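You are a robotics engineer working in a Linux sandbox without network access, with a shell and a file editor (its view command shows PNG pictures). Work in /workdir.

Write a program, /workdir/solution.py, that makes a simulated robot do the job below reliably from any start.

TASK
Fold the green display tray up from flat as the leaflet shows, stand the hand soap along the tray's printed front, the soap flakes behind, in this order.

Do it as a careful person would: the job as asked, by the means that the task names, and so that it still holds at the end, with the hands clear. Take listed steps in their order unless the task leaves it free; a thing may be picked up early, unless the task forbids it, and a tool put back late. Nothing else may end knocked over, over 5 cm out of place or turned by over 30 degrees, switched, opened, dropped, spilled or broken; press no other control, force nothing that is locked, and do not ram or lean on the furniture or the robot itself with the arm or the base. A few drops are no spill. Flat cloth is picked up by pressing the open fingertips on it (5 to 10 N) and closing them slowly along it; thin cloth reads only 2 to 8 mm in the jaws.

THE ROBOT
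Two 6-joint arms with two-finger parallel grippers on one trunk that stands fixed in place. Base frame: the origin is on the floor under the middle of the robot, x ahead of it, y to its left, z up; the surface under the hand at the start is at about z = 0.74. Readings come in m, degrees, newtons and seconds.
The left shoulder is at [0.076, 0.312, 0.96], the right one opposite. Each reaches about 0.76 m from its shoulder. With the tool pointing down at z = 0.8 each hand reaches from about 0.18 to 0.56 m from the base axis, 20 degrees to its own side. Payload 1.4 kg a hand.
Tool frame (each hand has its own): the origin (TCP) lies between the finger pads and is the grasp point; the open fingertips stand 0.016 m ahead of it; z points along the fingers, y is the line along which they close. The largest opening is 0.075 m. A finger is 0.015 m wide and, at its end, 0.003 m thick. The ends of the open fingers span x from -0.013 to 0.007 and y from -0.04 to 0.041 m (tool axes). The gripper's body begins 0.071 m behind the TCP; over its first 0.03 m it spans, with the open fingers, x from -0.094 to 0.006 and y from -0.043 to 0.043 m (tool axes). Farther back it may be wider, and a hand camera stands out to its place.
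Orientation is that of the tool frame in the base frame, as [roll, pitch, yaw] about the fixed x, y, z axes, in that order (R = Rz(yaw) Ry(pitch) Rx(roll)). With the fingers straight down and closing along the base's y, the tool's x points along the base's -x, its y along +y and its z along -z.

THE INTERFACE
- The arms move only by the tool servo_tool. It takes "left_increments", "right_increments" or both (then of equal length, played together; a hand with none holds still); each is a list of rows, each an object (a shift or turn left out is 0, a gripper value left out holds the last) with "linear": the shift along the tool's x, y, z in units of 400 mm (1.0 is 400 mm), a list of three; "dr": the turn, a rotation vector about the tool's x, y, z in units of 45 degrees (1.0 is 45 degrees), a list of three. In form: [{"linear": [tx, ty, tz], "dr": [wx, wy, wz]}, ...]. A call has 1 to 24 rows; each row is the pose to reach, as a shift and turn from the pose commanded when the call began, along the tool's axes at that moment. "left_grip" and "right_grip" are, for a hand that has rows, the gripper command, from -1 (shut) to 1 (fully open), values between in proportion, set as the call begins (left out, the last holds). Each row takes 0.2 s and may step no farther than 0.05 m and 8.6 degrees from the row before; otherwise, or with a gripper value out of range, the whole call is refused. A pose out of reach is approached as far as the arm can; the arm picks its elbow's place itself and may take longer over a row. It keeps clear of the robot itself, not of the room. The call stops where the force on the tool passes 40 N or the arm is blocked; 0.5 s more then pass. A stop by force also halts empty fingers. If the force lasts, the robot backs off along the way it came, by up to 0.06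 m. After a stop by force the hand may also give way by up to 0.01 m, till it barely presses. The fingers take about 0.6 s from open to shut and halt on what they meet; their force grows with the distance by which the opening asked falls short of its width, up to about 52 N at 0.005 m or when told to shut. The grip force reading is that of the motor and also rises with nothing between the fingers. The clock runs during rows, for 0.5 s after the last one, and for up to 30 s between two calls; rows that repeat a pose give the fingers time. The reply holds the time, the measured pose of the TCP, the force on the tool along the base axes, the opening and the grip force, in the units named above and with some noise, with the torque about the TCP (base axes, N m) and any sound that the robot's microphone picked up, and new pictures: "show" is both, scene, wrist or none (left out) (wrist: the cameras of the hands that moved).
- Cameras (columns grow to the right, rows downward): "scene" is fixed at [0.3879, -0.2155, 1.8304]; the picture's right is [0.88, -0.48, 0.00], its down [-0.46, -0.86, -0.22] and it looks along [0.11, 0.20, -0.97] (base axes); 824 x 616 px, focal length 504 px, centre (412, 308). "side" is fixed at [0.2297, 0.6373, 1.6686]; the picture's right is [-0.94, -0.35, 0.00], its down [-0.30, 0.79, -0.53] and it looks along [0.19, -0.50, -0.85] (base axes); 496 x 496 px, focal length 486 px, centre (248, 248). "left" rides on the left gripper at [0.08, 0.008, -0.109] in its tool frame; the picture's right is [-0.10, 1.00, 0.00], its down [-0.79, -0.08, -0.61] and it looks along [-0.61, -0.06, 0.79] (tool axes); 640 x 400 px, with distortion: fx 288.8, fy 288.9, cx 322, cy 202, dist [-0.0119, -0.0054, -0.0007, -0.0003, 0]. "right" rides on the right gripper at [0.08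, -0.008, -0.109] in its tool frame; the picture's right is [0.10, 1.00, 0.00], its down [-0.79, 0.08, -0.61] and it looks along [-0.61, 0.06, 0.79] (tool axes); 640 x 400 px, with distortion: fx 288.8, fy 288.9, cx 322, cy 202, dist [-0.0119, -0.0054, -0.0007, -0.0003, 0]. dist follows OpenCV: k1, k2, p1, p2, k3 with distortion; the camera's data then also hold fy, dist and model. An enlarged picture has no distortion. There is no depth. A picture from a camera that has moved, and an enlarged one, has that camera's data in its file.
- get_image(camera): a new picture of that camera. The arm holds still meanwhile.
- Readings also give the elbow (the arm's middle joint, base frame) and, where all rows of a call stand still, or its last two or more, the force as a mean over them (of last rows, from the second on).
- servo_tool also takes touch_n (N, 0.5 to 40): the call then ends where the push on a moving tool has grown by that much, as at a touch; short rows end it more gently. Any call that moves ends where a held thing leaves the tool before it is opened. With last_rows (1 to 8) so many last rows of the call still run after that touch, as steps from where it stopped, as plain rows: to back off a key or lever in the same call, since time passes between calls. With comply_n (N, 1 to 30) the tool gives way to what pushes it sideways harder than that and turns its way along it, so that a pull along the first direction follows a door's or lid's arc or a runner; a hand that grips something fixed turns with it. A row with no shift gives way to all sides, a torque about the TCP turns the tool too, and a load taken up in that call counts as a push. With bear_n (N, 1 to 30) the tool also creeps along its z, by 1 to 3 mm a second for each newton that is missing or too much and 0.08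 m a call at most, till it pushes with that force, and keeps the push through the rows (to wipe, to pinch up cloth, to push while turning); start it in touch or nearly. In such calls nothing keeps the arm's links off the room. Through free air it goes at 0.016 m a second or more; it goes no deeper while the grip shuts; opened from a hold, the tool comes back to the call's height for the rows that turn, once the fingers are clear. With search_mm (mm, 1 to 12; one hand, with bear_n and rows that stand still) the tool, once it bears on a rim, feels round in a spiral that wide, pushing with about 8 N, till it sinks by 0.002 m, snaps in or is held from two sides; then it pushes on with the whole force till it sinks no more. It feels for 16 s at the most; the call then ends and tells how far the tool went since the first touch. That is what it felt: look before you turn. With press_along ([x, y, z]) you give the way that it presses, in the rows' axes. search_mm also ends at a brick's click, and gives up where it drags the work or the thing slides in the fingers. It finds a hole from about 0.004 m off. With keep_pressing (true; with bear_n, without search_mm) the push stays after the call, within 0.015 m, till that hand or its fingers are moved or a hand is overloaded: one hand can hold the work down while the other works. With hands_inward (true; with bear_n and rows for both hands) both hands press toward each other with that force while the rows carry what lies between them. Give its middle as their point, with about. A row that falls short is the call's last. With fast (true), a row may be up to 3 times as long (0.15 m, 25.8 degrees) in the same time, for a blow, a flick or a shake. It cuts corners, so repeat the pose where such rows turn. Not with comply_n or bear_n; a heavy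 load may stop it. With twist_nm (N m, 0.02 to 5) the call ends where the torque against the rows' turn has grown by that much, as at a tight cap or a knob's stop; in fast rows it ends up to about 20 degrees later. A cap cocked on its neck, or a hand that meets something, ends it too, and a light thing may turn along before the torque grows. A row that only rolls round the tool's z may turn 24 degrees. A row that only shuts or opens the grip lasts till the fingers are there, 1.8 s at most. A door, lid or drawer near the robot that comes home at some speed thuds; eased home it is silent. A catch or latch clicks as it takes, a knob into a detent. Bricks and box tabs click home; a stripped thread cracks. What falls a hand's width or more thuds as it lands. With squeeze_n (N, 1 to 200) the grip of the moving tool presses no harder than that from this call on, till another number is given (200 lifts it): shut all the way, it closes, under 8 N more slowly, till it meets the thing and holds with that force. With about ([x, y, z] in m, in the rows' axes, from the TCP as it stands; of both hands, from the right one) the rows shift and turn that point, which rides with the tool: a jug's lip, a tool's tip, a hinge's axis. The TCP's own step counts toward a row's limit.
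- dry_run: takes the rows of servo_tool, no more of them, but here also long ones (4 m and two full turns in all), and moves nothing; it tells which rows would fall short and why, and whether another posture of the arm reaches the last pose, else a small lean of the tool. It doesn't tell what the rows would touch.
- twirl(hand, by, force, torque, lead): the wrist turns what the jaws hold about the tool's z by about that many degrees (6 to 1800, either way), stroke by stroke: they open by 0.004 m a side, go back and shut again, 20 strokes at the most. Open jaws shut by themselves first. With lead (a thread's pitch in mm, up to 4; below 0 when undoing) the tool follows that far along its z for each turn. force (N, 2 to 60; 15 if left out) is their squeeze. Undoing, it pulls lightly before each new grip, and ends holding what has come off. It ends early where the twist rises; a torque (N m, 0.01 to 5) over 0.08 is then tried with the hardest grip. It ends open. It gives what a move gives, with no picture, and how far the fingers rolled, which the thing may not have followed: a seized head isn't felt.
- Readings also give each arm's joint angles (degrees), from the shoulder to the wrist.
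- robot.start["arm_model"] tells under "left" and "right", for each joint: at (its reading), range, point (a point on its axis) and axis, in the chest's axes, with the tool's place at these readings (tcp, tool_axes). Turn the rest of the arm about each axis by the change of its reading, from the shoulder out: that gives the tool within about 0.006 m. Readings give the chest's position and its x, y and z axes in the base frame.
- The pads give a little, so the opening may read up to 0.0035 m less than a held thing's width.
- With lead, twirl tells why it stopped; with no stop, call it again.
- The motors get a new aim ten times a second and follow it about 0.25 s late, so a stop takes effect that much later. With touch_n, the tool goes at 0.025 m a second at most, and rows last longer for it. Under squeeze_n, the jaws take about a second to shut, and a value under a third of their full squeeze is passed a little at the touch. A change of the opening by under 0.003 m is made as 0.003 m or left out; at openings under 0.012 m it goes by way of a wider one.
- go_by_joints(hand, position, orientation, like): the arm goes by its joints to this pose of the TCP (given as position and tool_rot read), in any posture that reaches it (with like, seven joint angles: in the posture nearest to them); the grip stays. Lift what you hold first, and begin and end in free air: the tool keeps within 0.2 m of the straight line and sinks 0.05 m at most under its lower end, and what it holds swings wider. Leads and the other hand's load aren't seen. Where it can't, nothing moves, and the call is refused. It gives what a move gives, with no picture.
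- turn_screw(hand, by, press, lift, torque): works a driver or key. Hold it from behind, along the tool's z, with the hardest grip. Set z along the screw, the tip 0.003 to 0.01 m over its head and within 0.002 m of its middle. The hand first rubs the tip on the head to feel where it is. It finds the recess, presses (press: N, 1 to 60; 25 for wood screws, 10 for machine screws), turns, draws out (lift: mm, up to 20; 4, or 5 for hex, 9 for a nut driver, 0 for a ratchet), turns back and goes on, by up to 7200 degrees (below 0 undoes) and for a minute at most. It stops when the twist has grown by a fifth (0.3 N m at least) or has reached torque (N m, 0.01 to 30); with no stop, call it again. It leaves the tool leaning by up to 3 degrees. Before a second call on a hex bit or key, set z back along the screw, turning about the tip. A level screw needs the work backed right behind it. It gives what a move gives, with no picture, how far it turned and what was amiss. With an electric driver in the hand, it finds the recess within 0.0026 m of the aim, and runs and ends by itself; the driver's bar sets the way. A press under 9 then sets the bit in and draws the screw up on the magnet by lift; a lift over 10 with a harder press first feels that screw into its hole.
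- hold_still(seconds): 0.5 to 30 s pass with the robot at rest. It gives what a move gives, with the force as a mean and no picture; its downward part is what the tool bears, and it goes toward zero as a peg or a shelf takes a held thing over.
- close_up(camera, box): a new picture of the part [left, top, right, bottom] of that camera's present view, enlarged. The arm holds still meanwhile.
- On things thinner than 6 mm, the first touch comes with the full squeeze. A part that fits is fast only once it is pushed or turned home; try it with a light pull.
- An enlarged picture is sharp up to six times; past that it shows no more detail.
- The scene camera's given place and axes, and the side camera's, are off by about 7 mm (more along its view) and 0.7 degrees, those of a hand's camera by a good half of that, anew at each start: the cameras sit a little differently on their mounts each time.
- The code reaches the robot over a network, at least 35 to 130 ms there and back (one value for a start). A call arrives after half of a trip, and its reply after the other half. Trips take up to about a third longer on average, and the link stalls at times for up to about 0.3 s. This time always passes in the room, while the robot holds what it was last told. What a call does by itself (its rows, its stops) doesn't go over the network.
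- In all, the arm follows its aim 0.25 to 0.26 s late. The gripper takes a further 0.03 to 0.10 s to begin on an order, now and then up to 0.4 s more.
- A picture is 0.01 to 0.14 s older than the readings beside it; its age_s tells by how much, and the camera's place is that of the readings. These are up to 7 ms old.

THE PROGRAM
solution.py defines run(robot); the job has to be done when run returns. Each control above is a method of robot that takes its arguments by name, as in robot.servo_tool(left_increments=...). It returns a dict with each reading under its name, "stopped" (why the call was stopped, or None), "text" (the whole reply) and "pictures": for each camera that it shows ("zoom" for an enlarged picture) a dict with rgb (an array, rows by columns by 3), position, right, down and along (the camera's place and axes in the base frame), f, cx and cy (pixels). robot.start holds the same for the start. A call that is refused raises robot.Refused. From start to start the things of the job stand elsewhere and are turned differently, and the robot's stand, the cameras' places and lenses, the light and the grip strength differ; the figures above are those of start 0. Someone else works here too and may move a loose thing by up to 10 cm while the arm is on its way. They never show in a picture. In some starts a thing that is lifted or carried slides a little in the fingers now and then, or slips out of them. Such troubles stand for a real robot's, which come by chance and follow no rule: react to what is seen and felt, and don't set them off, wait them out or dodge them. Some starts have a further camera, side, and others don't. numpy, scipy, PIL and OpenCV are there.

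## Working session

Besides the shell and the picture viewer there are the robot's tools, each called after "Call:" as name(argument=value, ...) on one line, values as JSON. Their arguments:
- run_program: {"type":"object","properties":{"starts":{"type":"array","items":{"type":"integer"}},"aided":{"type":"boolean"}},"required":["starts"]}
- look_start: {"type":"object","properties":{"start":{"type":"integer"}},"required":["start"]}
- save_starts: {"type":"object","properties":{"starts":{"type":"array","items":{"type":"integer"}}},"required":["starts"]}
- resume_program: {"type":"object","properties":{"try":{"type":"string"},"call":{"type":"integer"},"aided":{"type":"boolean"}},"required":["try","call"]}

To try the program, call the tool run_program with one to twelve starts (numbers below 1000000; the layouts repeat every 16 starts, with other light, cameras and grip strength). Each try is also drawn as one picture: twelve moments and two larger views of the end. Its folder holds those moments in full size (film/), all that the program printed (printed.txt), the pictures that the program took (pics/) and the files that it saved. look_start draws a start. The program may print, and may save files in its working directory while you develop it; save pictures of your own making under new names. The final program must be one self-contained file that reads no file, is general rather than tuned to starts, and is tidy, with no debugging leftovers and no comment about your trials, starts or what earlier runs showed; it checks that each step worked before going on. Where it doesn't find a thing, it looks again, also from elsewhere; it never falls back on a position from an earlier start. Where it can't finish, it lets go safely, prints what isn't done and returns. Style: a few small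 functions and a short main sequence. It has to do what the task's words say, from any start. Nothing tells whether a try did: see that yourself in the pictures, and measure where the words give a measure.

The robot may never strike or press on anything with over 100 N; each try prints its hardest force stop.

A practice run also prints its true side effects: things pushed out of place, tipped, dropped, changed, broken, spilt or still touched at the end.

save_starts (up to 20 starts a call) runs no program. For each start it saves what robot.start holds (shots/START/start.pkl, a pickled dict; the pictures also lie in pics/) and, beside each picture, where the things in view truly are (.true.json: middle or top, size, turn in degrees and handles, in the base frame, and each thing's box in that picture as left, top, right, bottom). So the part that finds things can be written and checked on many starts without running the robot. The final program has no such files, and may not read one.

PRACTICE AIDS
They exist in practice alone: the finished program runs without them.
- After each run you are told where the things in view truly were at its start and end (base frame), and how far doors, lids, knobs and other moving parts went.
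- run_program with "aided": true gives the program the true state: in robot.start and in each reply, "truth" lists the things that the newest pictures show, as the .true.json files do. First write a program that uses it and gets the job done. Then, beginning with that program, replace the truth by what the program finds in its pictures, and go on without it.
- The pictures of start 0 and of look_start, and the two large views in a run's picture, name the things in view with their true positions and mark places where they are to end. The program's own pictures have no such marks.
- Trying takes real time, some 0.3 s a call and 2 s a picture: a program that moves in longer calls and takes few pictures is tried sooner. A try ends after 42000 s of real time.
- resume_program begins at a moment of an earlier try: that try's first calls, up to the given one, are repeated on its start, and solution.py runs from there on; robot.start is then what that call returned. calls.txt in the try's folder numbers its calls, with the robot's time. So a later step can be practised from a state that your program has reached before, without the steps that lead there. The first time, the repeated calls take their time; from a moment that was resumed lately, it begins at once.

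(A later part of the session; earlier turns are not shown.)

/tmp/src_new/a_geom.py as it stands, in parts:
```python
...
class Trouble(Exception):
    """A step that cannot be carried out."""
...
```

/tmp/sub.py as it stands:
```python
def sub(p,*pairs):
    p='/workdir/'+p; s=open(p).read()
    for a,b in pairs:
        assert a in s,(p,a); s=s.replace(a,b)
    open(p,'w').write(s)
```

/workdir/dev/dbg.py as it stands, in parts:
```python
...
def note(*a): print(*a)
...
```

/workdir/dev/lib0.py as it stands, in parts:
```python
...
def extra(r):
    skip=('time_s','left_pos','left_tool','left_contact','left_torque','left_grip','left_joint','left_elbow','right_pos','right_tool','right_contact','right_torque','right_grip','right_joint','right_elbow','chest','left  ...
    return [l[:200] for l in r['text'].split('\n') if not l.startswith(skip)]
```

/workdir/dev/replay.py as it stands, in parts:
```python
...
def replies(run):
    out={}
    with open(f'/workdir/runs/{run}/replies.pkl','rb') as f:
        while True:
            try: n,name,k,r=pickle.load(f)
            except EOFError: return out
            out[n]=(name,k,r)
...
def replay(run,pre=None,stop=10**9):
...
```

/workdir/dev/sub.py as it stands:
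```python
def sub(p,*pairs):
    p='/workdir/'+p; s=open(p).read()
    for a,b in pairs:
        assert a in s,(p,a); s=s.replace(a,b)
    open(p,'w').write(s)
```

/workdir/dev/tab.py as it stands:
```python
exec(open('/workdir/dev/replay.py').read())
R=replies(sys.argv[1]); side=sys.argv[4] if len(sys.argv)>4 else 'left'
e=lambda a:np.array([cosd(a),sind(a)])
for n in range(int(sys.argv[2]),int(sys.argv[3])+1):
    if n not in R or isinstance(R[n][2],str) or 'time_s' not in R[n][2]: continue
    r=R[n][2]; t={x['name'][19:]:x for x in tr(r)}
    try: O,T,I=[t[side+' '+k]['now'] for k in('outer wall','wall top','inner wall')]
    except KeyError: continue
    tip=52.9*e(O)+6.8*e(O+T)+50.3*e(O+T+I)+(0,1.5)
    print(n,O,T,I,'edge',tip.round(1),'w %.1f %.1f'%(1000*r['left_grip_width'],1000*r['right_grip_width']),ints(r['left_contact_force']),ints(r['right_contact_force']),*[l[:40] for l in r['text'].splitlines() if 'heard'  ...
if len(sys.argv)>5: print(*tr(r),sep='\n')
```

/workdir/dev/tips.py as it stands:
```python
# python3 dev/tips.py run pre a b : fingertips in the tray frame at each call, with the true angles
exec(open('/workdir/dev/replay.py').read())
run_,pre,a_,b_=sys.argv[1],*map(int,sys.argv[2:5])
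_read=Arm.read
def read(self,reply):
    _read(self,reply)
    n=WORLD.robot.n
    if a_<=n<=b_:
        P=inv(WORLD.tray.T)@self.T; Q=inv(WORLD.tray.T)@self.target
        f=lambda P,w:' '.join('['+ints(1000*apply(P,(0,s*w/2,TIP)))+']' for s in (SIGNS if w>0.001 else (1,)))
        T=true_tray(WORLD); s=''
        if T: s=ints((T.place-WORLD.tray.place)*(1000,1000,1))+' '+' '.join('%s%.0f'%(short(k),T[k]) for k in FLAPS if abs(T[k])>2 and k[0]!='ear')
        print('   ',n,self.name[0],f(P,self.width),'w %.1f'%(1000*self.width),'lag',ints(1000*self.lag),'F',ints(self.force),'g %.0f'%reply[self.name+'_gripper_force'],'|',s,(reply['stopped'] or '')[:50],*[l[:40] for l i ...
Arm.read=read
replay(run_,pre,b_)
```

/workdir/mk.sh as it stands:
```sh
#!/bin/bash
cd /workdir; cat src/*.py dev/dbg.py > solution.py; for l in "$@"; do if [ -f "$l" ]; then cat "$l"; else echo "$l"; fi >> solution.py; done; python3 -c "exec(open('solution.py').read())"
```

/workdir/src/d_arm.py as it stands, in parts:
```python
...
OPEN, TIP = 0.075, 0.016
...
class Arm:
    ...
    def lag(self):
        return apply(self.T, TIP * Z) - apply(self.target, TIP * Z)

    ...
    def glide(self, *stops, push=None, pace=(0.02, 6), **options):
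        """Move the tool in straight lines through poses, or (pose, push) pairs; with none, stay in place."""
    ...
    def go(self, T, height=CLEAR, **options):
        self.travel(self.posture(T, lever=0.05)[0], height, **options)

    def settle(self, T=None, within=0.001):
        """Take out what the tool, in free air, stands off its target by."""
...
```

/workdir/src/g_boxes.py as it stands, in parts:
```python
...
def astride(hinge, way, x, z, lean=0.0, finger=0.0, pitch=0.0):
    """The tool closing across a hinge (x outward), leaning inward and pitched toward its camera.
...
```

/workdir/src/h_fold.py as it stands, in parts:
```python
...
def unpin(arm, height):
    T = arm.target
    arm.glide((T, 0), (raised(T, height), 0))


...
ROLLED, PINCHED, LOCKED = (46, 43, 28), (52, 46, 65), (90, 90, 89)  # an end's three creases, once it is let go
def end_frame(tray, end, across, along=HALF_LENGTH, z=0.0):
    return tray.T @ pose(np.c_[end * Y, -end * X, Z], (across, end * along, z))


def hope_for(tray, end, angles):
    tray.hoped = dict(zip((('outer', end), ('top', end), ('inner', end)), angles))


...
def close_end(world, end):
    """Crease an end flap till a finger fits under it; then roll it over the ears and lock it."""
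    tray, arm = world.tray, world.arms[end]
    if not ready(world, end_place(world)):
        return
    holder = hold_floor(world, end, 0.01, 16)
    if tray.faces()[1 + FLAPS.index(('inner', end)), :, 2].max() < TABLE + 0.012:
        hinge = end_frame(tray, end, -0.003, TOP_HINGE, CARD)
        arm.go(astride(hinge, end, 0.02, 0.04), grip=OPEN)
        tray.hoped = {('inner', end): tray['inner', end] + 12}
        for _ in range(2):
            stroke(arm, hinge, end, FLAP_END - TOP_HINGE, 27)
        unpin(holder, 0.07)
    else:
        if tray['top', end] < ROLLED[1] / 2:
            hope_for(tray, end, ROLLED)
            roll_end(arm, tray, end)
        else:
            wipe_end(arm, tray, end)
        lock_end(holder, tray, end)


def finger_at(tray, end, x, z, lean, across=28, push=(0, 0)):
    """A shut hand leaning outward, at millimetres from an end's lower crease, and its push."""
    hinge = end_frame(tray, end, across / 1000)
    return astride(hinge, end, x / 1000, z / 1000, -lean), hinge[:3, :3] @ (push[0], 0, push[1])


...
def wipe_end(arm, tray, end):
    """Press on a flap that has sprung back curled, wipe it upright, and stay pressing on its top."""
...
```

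```bash
cd /workdir && python3 dev/tab.py 068_start9 425 442 left | cut -c1-200;  python3 dev/tips.py 068_start9 395 430 439 | grep -v pk | cut -c1-110;  python3 dev/tips.py 068_start9 442 461 471 | cut -c1-170 | tail -12; python3 - <<'E'
exec(open('/workdir/dev/replay.py').read())
R=replies('068_start9')
for n in range(430,439): print(n,R[n][2]['left_joint angles'],R[n][2]['left_tool_rot'],R[n][2]['left_torque'])
print(R[438][2]['text'][:400])
E
```

```text
425 90.0 69.9 110.1 edge [-6.4  6.4] w 0.0 9.0 4,-1,-1 -3,-10,2
426 89.9 70.1 110.0 edge [-6.3  6.4] w 0.0 9.0 5,-3,10 -3,-8,4
427 89.7 70.0 108.4 edge [-7.8  6.5] w 0.0 13.8 5,-1,10 -2,-6,3
428 89.7 70.2 108.2 edge [-7.8  6.5] w 0.0 13.8 3,-2,20 -2,-5,3
429 89.7 69.9 108.3 edge [-7.9  6.5] w 0.0 13.8 4,0,-1 -3,-5,2
430 90.0 69.7 110.3 edge [-6.4  6.5] w 0.0 9.0 4,0,0 -2,-5,2
431 89.9 69.9 110.1 edge [-6.4  6.4] w 0.0 9.0 6,-1,10 -2,-4,2
432 89.7 70.0 108.4 edge [-7.8  6.5] w 0.0 14.1 6,-1,10 -3,-5,1
433 89.7 70.2 108.1 edge [-7.9  6.5] w 0.0 14.1 2,-2,24 -3,-6,1
434 89.7 69.8 108.4 edge [-7.9  6.5] w 0.0 14.1 4,-1,-1 -2,-6,2
435 89.9 69.7 110.3 edge [-6.4  6.5] w 0.0 9.0 4,-1,-1 -3,-4,2
436 89.9 69.8 110.2 edge [-6.4  6.5] w 0.0 9.0 4,-1,10 -1,-4,2
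437 89.7 69.9 108.6 edge [-7.7  6.5] w 0.0 14.1 4,-2,11 0,-2,1
438 89.8 69.7 108.6 edge [-7.9  6.5] w 0.0 14.1 1,-1,2 0,-1,1
439 89.8 69.7 108.6 edge [-7.9  6.5] w 0.0 33.9 1,0,1 0,0,0
440 82.7 52.3 71.0 edge [-43.3  36.7] w 0.0 33.9 0,0,2 1,0,-4
441 81.5 56.8 63.8 edge [-43.9  39.4] w 19.5 33.9 -1,0,4 0,-1,-3
442 51.6 44.9 64.3 edge [-15.4  66.3] w 19.8 33.9 3,1,-3 0,-1,-3
[395] 0s 0.384,-0.001,1 err 2,-6,-0.4 W+81/82 W-82/82 E++87/88 E-+87/87 I+15/17 E+-94/87 E--87/87
== roll the left end over
STOP stopped in row 3 (right hand): the held thing left the tool; the commanded pose is now the measured one
  lock 22 0.0138 0
    430 r [-19,113,14] [-19,104,14] w 9.0 lag 1,3,2 F -2,-5,2 g 15 | -1,8,1 W+83 W-83 O+90 T+70 I+110 
    431 l [24,91,49] w 0.0 lag -4,-4,-5 F 6,-1,10 g 38 | -1,8,1 W+83 W-83 O+90 T+70 I+110 
    432 r [-20,115,14] [-20,101,14] w 14.1 lag 0,2,2 F -3,-5,1 g 0 | -1,8,1 W+83 W-83 O+90 T+70 I+108 
    433 l [22,92,46] w 0.0 lag -6,-3,-8 F 2,-2,24 g 38 | -1,8,1 W+83 W-83 O+90 T+70 I+108 
  lock 27 0.0141 0
    434 l [24,91,53] w 0.0 lag -4,-5,-1 F 4,-1,-1 g 38 | -1,8,1 W+83 W-83 O+90 T+70 I+108 
    435 r [-20,113,13] [-20,104,13] w 9.0 lag 0,3,1 F -3,-4,2 g 15 | -2,8,1 W+83 W-83 O+90 T+70 I+110 
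    436 l [24,92,50] w 0.0 lag -4,-4,-4 F 4,-1,10 g 38 | -2,8,1 W+83 W-83 O+90 T+70 I+110 
    437 r [-20,116,14] [-20,102,13] w 14.1 lag 0,3,1 F 0,-2,1 g 0 | -2,8,1 W+83 W-83 O+90 T+70 I+109 
    438 l [23,91,52] w 0.0 lag -5,-4,-2 F 1,-1,2 g 38 | -2,8,1 W+83 W-83 O+90 T+70 I+109 stopped in row 5 (lef
STOP stopped in row 5 (left hand): the arm was blocked (hand on something outside); the commanded pose is now 
    438 r [-19,116,14] [-19,102,14] w 14.1 lag 1,3,2 F 0,-1,1 g 0 | -2,8,1 W+83 W-83 O+90 T+70 I+109 stopped i
Trouble: stopped in row 5 (left hand): the arm was blocked (hand on something outside); the commanded pose is 
    439 r [-19,125,14] [-19,91,14] w 33.9 lag 0,0,0 F 0,0,0 g 0 | -2,8,1 W+83 W-83 O+90 T+70 I+109 
stop 440
    462 l [27,127,77] w 0.0 lag -1,2,-4 F -6,-2,1 g 39 | -1,4,1 W+83 W-82 O+52 T+45 I+64 
    463 l [27,127,77] w 0.0 lag -1,2,-4 F -5,-2,1 g 39 | -1,4,1 W+83 W-82 O+52 T+45 I+64 
    464 l [26,124,52] w 0.0 lag -2,2,-4 F 0,1,3 g 38 | -1,4,1 W+83 W-82 O+51 T+46 I+65 
    465 l [25,97,50] w 0.0 lag -3,6,-3 F 0,3,12 g 38 | -1,4,1 W+83 W-89 O+77 T+63 I+51 
    466 l [24,89,49] w 0.0 lag -4,1,-5 F 4,4,14 g 38 | -1,4,1 W+83 W-92 O+83 T+72 I+38 
    467 r [-18,-10,75] w 0.0 lag 2,0,2 F -1,-1,-4 g 39 | -1,4,1 W+83 W-92 O+84 T+72 I+37 
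    468 r [-21,136,82] [-21,78,81] w 58.2 lag -1,2,2 F -5,-10,0 g 0 | -1,4,1 W+83 W-92 O+84 T+72 I+37 
    469 r [-20,134,82] [-20,76,82] w 58.2 lag 0,-1,2 F -4,-8,1 g 0 | -1,4,1 W+83 W-92 O+84 T+72 I+37 
    470 l [25,88,51] w 0.0 lag -3,0,-3 F 2,2,8 g 38 | -1,4,1 W+83 W-92 O+84 T+72 I+38 
    471 r [-22,131,48] [-20,73,50] w 58.2 lag -1,1,31 F -5,3,17 g 1 | -1,4,1 W+83 W-92 O+86 T+63 I+47 
Trouble: the fingers did not get round an end
stop 472
430 [5.6, 50.1, 0.0, 107.3, 7.6, 21.2, 15.6] [-110.4, 0.4, 180.0] [-0.1, 0.04, 0.0]
431 [5.6, 50.2, 0.0, 107.4, 7.6, 22.0, 15.2] [-111.2, 0.6, -180.0] [-0.15, 0.14, -0.03]
432 [5.6, 50.2, 0.0, 107.5, 7.6, 22.0, 15.2] [-111.2, 0.6, -179.9] [-0.1, 0.13, -0.04]
433 [5.6, 50.4, 0.0, 107.6, 7.8, 22.6, 15.0] [-111.8, 0.3, -179.9] [-0.25, 0.12, -0.04]
434 [5.6, 49.9, 0.0, 107.5, 7.4, 21.3, 15.6] [-110.5, 0.5, -179.9] [-0.06, -0.02, 0.0]
435 [5.6, 49.9, 0.0, 107.6, 7.5, 21.3, 15.6] [-110.6, 0.5, -179.9] [-0.07, 0.01, -0.01]
436 [5.6, 50.1, 0.0, 107.5, 7.9, 22.1, 15.2] [-111.3, 0.4, -179.9] [-0.19, 0.01, -0.05]
437 [5.5, 50.1, 0.0, 107.5, 7.9, 22.1, 15.2] [-111.4, 0.4, -179.9] [-0.21, -0.01, -0.03]
438 [5.5, 49.9, 0.0, 107.5, 7.9, 21.5, 15.4] [-110.8, 0.3, -179.9] [0.03, -0.04, 0.03]
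time_s: 1031.7
left_position: [0.4049, 0.1068, 0.7961]
left_tool_rot: [-110.8, 0.3, -179.9]
left_contact_force: [1.0, -0.8, 2.5]
left_mean force: [2.96, -2.53, 28.42]
left_torque: [0.03, -0.04, 0.03]
left_grip_width: 0.0
left_gripper_force: 38.4
left_joint angles: [5.5, 49.9, 0.0, 107.5, 7.9, 21.5, 15.4]
left_elbow: [0.2811, 0.2791, 1.1299]
right_position: [0.347, 0.1165, 0.7682]
right_tool_rot: [
```

```bash
cd /workdir && python3 - <<'E'
exec(open('dev/sub.py').read())
s=open('src/h_fold.py').read()
a=s.index("def finger_at")
s=s[:a]+'''def finger_at(tray, end, x, z, lean, across=28, push=(0, 0), width=0):
    """A hand leaning outward with its lower fingertip at millimetres from an end's lower crease, and its push."""
    hinge = end_frame(tray, end, across / 1000)
    return astride(hinge, end, x / 1000, z / 1000, -lean, width / 2000), hinge[:3, :3] @ (push[0], 0, push[1])


def roll_end(arm, tray, end):
    """Plough under an end flap, carry it up and over, and stay pressing on its top."""
    def through(*points, pace):
        arm.glide(*[finger_at(tray, end, *point) for point in points], pace=(pace, 6))

    arm.go(finger_at(tray, end, 128, 30, 44, 0)[0], grip=0)
    arm.settle(within=0.002)
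    through((125, 2, 44, 0, (0, -4)), (103, 2, 44, 0, (-3, -3)), pace=0.008)
    through((96, 25, 44, 0), (76, 52, 46, 10), (41, 71, 54, 20), (3, 76, 65, 28, (-2, 0)), pace=0.01)
    through((-8, 68, 72, 28, (-5, -2)), (-13, 62, 72, 28, (-5, -6)), (-13, 54, 72, 28, (-4, -16)), pace=0.005)


def shove_end(arm, tray, end):
    """Push a flap that has sprung back curled upright with one finger, and stay pressing on its top with the other."""
    def at(x, z, lean, push=(0, 0)):
        return finger_at(tray, end, x, z, lean, 28, push, 36)

    arm.go(at(95, 35, 55)[0], grip=0.036)
    arm.settle(within=0.002)
    arm.glide(at(45, 30, 62), at(15, 37, 68, (-2, 0)), at(1, 37, 68, (-3, 0)), pace=(0.008, 6))
    arm.glide(at(1, 22, 68, (-3, -12)), pace=(0.005, 6))


def lock_end(arm, tray, end):
    """Pinch the inner wall to the outer, little by little, till its tabs find their slots; the other hand presses them home."""
    hinge, presser = end_frame(tray, end, -0.02), arm.other

    def at(x, z, width, lean=0):
        return astride(hinge, end, x / 1000, z / 1000, lean, width / 2000, 35)

    def press(force):
        presser.glide(finger_at(tray, end, -13, 54, 72, 28, (-3, -force)), hold=2)

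    unpin(arm, 0.07)
    arm.glide(at(-15, 95, 54, lean=10), at(20, 80, 54), pace=(0.015, 6), grip=0.054)
    arm.settle(within=0.002)
    presser.glide(push=hinge[:3, :3] @ (-3, 0, -10))
    arm.glide(at(20, 40, 54), at(18, 18, 54), pace=(0.008, 6))
    if arm.lag[2] > 0.015:
        raise Trouble('the fingers did not get round an end')
    hope_for(tray, end, PINCHED)
    arm.clicks = presser.clicks = 0
    for x, z, width in ((10, 14, 38), (5, 12, 24), (1.5, 12, 18)):
        arm.glide(at(x, z, width), grip=width / 1000, pace=(0.004, 6), hold=2)
    if presser.width > 0.005:
        presser.glide(finger_at(tray, end, 20, 45, 72, width=36), finger_at(tray, end, 20, 70, 72))
        presser.glide(finger_at(tray, end, -13, 68, 72), grip=0, hold=3)
    for _ in range(2):
        press(7)
        for width in np.arange(13, 6.5, -0.7):
            arm.glide(at(1.5, 12, 10), grip=width / 1000, hold=4)
            arm.glide(grip=0.017, hold=1)
            if arm.clicks + presser.clicks:
                break
        press(22)
        note('  lock', width, arm.clicks + presser.clicks)
        if arm.clicks + presser.clicks:
            hope_for(tray, end, LOCKED)
            break
    presser.glide(finger_at(tray, end, -13, 62, 72), finger_at(tray, end, 10, 80, 65), finger_at(tray, end, 70, 110, 45))
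    arm.glide(at(20, 16, 75), grip=OPEN, squeeze_n=200, hold=2)
    arm.glide(at(20, 80, 75))
'''
s=s.replace("wipe_end(arm","shove_end(arm")
open('src/h_fold.py','w').write(s)
E
cat > /tmp/x.py <<'E'
_lock=lock_end; NL=[0]
def lock_end(arm,tray,end):
    NL[0]+=end<0
    if NL[0]==1 and end<0: raise Trouble('test')
    _lock(arm,tray,end)
E
./mk.sh "RESUME='064_start9/pre395'" "TRIES=3" /tmp/x.py
```

```text
(no output)
```

Call:
resume_program(try="064_start9", call=395, aided=true)

```text
start 9: the program ran to its end; ended at 1342 s after 204 calls; force stops 0; side effects: none; picture: runs/069_start9/film.png
truly, at the start (base frame, m): green display tray middle [0.363, 0.035, 0.741], turned -83.0 degrees; hand soap box middle [0.301, 0.449, 0.78], turned 45.0 degrees; hand soap box middle [0.436, 0.372, 0.78], turned 161.0 degrees; hand soap box middle [0.543, 0.295, 0.78], turned -22.0 degrees; soap flakes box middle [0.421, -0.271, 0.802], turned 110.0 degrees; soap flakes box middle [0.526, -0.168, 0.802], turned -174.0 degrees; green display tray right inner wall middle [0.386, -0.158, 0.741], turned to 0.0 degrees (shut 90.0, open 0.0); green display tray left inner wall middle [0.341, 0.227, 0.741], turned to 0.0 degrees (shut 90.0, open 0.0); green display tray right wall top middle [0.383, -0.129, 0.741], turned to 0.0 degrees (shut 90.0, open 0.0); green display tray right front ear middle [0.293, -0.107, 0.741], turned to 0.0 degrees (shut 90.0, open 0.0); green display tray left wall top middle [0.344, 0.198, 0.741], turned to 0.0 degrees (shut 90.0, open 0.0); green display tray right outer wall middle [0.379, -0.1, 0.741], turned to 0.0 degrees (shut 90.0, open 0.0); green display tray left outer wall middle [0.348, 0.169, 0.741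], turned to 0.0 degrees (shut 90.0, open 0.0)
truly, at the end (base frame, m): green display tray middle [0.388, 0.017, 0.741], turned -86.0 degrees; hand soap box middle [0.303, 0.519, 0.78], turned 42.0 degrees; hand soap box middle [0.44, 0.523, 0.78], turned -149.0 degrees; hand soap box middle [0.371, 0.619, 0.78], turned 47.0 degrees; soap flakes box middle [0.424, -0.522, 0.802], turned -33.0 degrees; soap flakes box middle [0.27, -0.52, 0.802], turned 132.0 degrees; green display tray left wall top middle [0.381, 0.122, 0.794], turned to 92.6 degrees (shut 90.0, open 0.0); green display tray right inner wall middle [0.397, -0.111, 0.81], turned to 18.1 degrees (shut 90.0, open 0.0); green display tray left front ear middle [0.346, 0.12, 0.767], turned to 89.5 degrees (shut 90.0, open 0.0); green display tray left outer wall middle [0.38, 0.125, 0.768], turned to 89.5 degrees (shut 90.0, open 0.0); green display tray right wall top middle [0.398, -0.126, 0.784], turned to 55.6 degrees (shut 90.0, open 0.0); green display tray left inner wall middle [0.381, 0.118, 0.768], turned to 86.6 degrees (shut 90.0, open 0.0); green display tray left back ear middle [0.416, 0.124, 0.768], turned to 89.5 degrees (shut 90.0, open 0.0); green display tray right front ear middle [0.361, -0.091, 0.767], turned to 87.0 degrees (shut 90.0, open 0.0); green display tray right outer wall middle [0.396, -0.109, 0.761], turned to 47.9 degrees (shut 90.0, open 0.0); green display tray right back ear middle [0.43, -0.087, 0.768], turned to 87.1 degrees (shut 90.0, open 0.0)
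truly, parts that move: green display tray right inner wall turns from 90 (shut) to 0 (open) degrees: 0 at the start, -0.1 to 35.3 on the way, 18.1 at the end; green display tray left inner wall turns from 90 (shut) to 0 (open) degrees: 0 at the start, 0 to 111.3 on the way, 86.6 at the end; green display tray right wall top turns from 90 (shut) to 0 (open) degrees: 0 at the start, -0.1 to 98.5 on the way, 55.6 at the end; green display tray right front ear turns from 90 (shut) to 0 (open) degrees: 0 at the start, 0 to 89.4 on the way, 87 at the end; green display tray left wall top turns from 90 (shut) to 0 (open) degrees: 0 at the start, 0 to 94.1 on the way, 92.6 at the end; green display tray right outer wall turns from 90 (shut) to 0 (open) degrees: 0 at the start, -0.1 to 87.7 on the way, 47.9 at the end; green display tray left outer wall turns from 90 (shut) to 0 (open) degrees: 0 at the start, 0 to 90.5 on the way, 89.5 at the end; green display tray front wall turns from 90 (shut) to 0 (open) degrees: 81.9 at the start, 81.8 to 89.3 on the way, 89.3 at the end
[395] 13s 0.384,-0.000,1 err 2,-5,-0.4 W+81/82 W-82/82 E++87/88 E-+87/87 I+14/17 E+-94/87 E--87/87
== roll the left end over
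  pk 407 r 0.96 tip 2,0,1 T -2,1,0
STOP stopped in row 3 (right hand): the held thing left the tool; the commanded pose is now the measured one
STOP stopped in row 1 (right hand): the held thing left the tool; the commanded pose is now the measured one
STOP stopped in row 1 (right hand): the held thing left the tool; the commanded pose is now the measured one
STOP stopped in row 4 (right hand): the held thing left the tool; the commanded pose is now the measured one
  lock 6.700000000000006 0
STOP stopped in row 3 (right hand): the held thing left the tool; the commanded pose is now the measured one
  lock 6.700000000000006 0
[481] 219s 0.385,-0.009,2 err 2,-6,-0.1 W+83/83 W-82/82 E++87/87 E-+87/87 O+51/52 T+46/44 I+64/66 E+-94/86 E--87/86
== roll the left end over
  pk 492 r 0.97 tip 1,0,1 T -2,2,0
  lock 13.0 2
  tracked [0.89 0.88 0.89]
[517] 313s 0.391,-0.006,10 err 3,-7,-0.2 W+88/88 W-87/88 E++88/90 E-+87/90 O+92/90 T+90/93 I+89/86 E+-94/86 E--87/86
== roll the right end over
  pk 527 l 0.94 tip 1,1,0 T -1,0,0
[536] 347s 0.384,0.001,1 err 2,-5,-0.3 W+88/88 W-89/89 E++88/90 E-+86/90 O+90/90 T+90/93 I+89/86 E+-94/86 E--87/86
== roll the right end over
  pk 547 l 0.91 tip 1,1,0 T -1,0,0
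[569] 457s 0.384,0.000,1 err 2,-6,-0.4 W+88/87 W-90/89 E++88/90 E-+86/90 O+91/90 T+90/93 I+89/87 E+-93/87 E--87/86 I-17/15
== roll the right end over
  pk 581 l 0.92 tip 2,1,0 T 0,-1,0
Trouble: test
[593] 525s 0.390,0.013,3 err 2,-4,-1.0 W+89/88 W-89/89 E++88/90 E-+86/90 O+91/90 T+90/93 I+89/87 E+-92/87 E--87/87 O-47/48 T-52/56 I-25/18
```

```bash
cd /workdir && ls && wc -l src/*.py && cat mk.sh && cat src/a_geom.py src/b_blank.py
```

```text
dev
mk.sh
pics
runs
shots
solution.py
src
start0
v
  100 src/a_geom.py
   74 src/b_blank.py
  182 src/c_vision.py
  235 src/d_arm.py
  115 src/e_tray.py
  318 src/f_look.py
  223 src/g_boxes.py
  325 src/h_fold.py
   85 src/i_main.py
 1657 total
#!/bin/bash
cd /workdir; cat src/*.py dev/dbg.py > solution.py; for l in "$@"; do if [ -f "$l" ]; then cat "$l"; else echo "$l"; fi >> solution.py; done; python3 -c "exec(open('solution.py').read())"
"""Fold the display tray from its flat blank and stand the soap and the soap flakes in it."""
import contextlib
import copy
import itertools

import cv2
import numpy as np
from scipy.spatial.transform import Rotation

X, Y, Z = np.eye(3)
TABLE = 0.74
SIGNS = (1, -1)


class Trouble(Exception):
    """A step that cannot be carried out."""


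# ---------------------------------------------------------------- geometry

def sind(deg):
    return np.sin(np.radians(deg))


def cosd(deg):
    return np.cos(np.radians(deg))


def wrap(deg, period=360):
    return (deg + period / 2) % period - period / 2


def unit(v):
    return np.asarray(v, float) / np.linalg.norm(v)


def rot(axis, deg):
    return cv2.Rodrigues(np.asarray(axis, float) * np.radians(deg))[0]


def rotvec(R):
    return Rotation.from_matrix(R).as_rotvec()


def pose(R=np.eye(3), p=(0, 0, 0)):
    T = np.eye(4)
    T[:3, :3], T[:3, 3] = R, p
    return T


def on_table(x, y, yaw):
    return pose(rot(Z, yaw), (x, y, TABLE))


def yaw_of(T):
    return np.degrees(np.arctan2(T[1, 0], T[0, 0]))


def inv(T):
    return pose(T[:3, :3].T, -T[:3, :3].T @ T[:3, 3])


def apply(T, points):
    return np.asarray(points, float) @ T[:3, :3].T + T[:3, 3]


def raised(T, dz):
    return pose(T[:3, :3], T[:3, 3] + dz * Z)


def nudged(T, x):
    """A pose shifted by x[:3] and turned in place by x[3:] degrees."""
    return pose(rot(x[3:], 1) @ T[:3, :3], T[:3, 3] + x[:3])


def blend(A, B, s):
    turn = cv2.Rodrigues(rotvec(A[:3, :3].T @ B[:3, :3]) * s)[0]
    return pose(A[:3, :3] @ turn, A[:3, 3] + (B[:3, 3] - A[:3, 3]) * s)


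def apart(A, B):
    """Distance in metres and in degrees between two poses."""
    return np.array([np.linalg.norm(A[:3, 3] - B[:3, 3]),
                     np.degrees(np.linalg.norm(rotvec(A[:3, :3].T @ B[:3, :3])))])


def cuboid(*spans):
    return np.array(list(itertools.product(*spans)), float)


def gaps(points, thing):
    """How far these points lie outside the box round a thing."""
    corners, points = apply(inv(thing.T), thing.corners()), apply(inv(thing.T), points)
    return np.linalg.norm(points - np.clip(points, corners.min(0), corners.max(0)), axis=-1)


def clearance(parts, things):
    """The least gap between some convex parts and some things."""
    points = np.vstack([(part[:, None] + part).reshape(-1, 3) / 2 for part in parts])
    return min(gaps(points, thing).min() for thing in things)


# ---------------------------------------------------------------- the blank
# Tray frame: origin on the table under the floor's middle, x across the tray, y along it.
# A flap is named by its kind and by the signs of the sides that it lies on.

CARD = 0.003
HALF_WIDTH, HALF_LENGTH, WALL = 0.0615, 0.1084, 0.052
EAR_HINGE, TOP_HINGE, INNER_HINGE, FLAP_END = 0.105, 0.1613, 0.1681, 0.2184


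def rectangle(x0, x1, y0, y1):
    return np.array([(x0, y0), (x1, y0), (x1, y1), (x0, y1)], float)


def blank_panels():
    """Each panel's parent, hinge point, hinge axis and outline, as they lie flat."""
    panels = {'floor': (None, None, None, rectangle(-HALF_WIDTH, HALF_WIDTH, -HALF_LENGTH, HALF_LENGTH))}
    ear = np.array([(112, 105), (109.7, 136), (96.3, 161.5), (67, 161.5), (64, 158), (64, 105)]) / 1000
    inner = np.array([(-0.0587, INNER_HINGE), (0.0587, INNER_HINGE), (0.0558, FLAP_END), (-0.0558, FLAP_END)])
    for s in SIGNS:
        panels['wall', s] = ('floor', s * HALF_WIDTH * X, -s * Y,
                             rectangle(HALF_WIDTH, HALF_WIDTH + WALL, -0.1054, 0.1054) * (s, 1))
    for e in SIGNS:
        for s in SIGNS:
            panels['ear', s, e] = (('wall', s), e * EAR_HINGE * Y, e * X, ear * (s, e))
        panels['outer', e] = ('floor', e * HALF_LENGTH * Y, e * X,
                              rectangle(-0.0628, 0.0628, HALF_LENGTH, TOP_HINGE) * (1, e))
        panels['top', e] = (('outer', e), e * TOP_HINGE * Y, e * X,
                            rectangle(-0.0587, 0.0587, TOP_HINGE, INNER_HINGE) * (1, e))
        panels['inner', e] = (('top', e), e * INNER_HINGE * Y, e * X, inner * (1, e))
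    return panels


PANELS = blank_panels()
FLAPS = list(PANELS)[1:]
SLOTS = [rectangle(0.0195, 0.045, 0.0992, 0.1037) * (s, e) for s in SIGNS for e in SIGNS]


def panel_poses(angles):
    """Where each panel's middle plane stands in the tray frame, given the angles of the flaps."""
    poses = {'floor': pose(p=CARD / 2 * Z)}
    for name, angle in zip(FLAPS, angles):
        parent, point, axis, _ = PANELS[name]
        R = rot(axis, angle)
        poses[name] = poses[parent] @ pose(R, point - R @ point)
    return np.array(list(poses.values()))


def inside(outline, points):
    """Which of the plane points lie in a convex outline."""
    along = np.roll(outline, -1, 0) - outline
    d = points[:, None] - outline
    cross = along[:, 0] * d[..., 1] - along[:, 1] * d[..., 0]
    return (cross >= 0).all(1) | (cross <= 0).all(1)


def rim(outline, outward=1):
    """Rows of x, y and the outward direction, every 4 mm along an outline."""
    rows = []
    for a, b in zip(outline, np.roll(outline, -1, 0)):
        n = max(1, round(np.linalg.norm(b - a) / 0.004))
        out = unit([b[1] - a[1], a[0] - b[0]])
        out *= outward * np.sign(out @ (a - outline.mean(0)))
        rows += [np.r_[a + (b - a) * (k + 0.5) / n, out] for k in range(n)]
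    return rows


OUTLINES = [panel[3] for panel in PANELS.values()]
CORNERS = np.array([np.pad(np.pad(outline, ((0, 6 - len(outline)), (0, 0)), 'edge'), ((0, 0), (0, 1)))
                    for outline in OUTLINES])
RIMS = [(k, row) for k, outline in enumerate(OUTLINES) for row in rim(outline)]
RIMS += [(0, row) for slot in SLOTS for row in rim(slot, -1)]
RIM_PANEL, RIM = map(np.array, zip(*RIMS))
```

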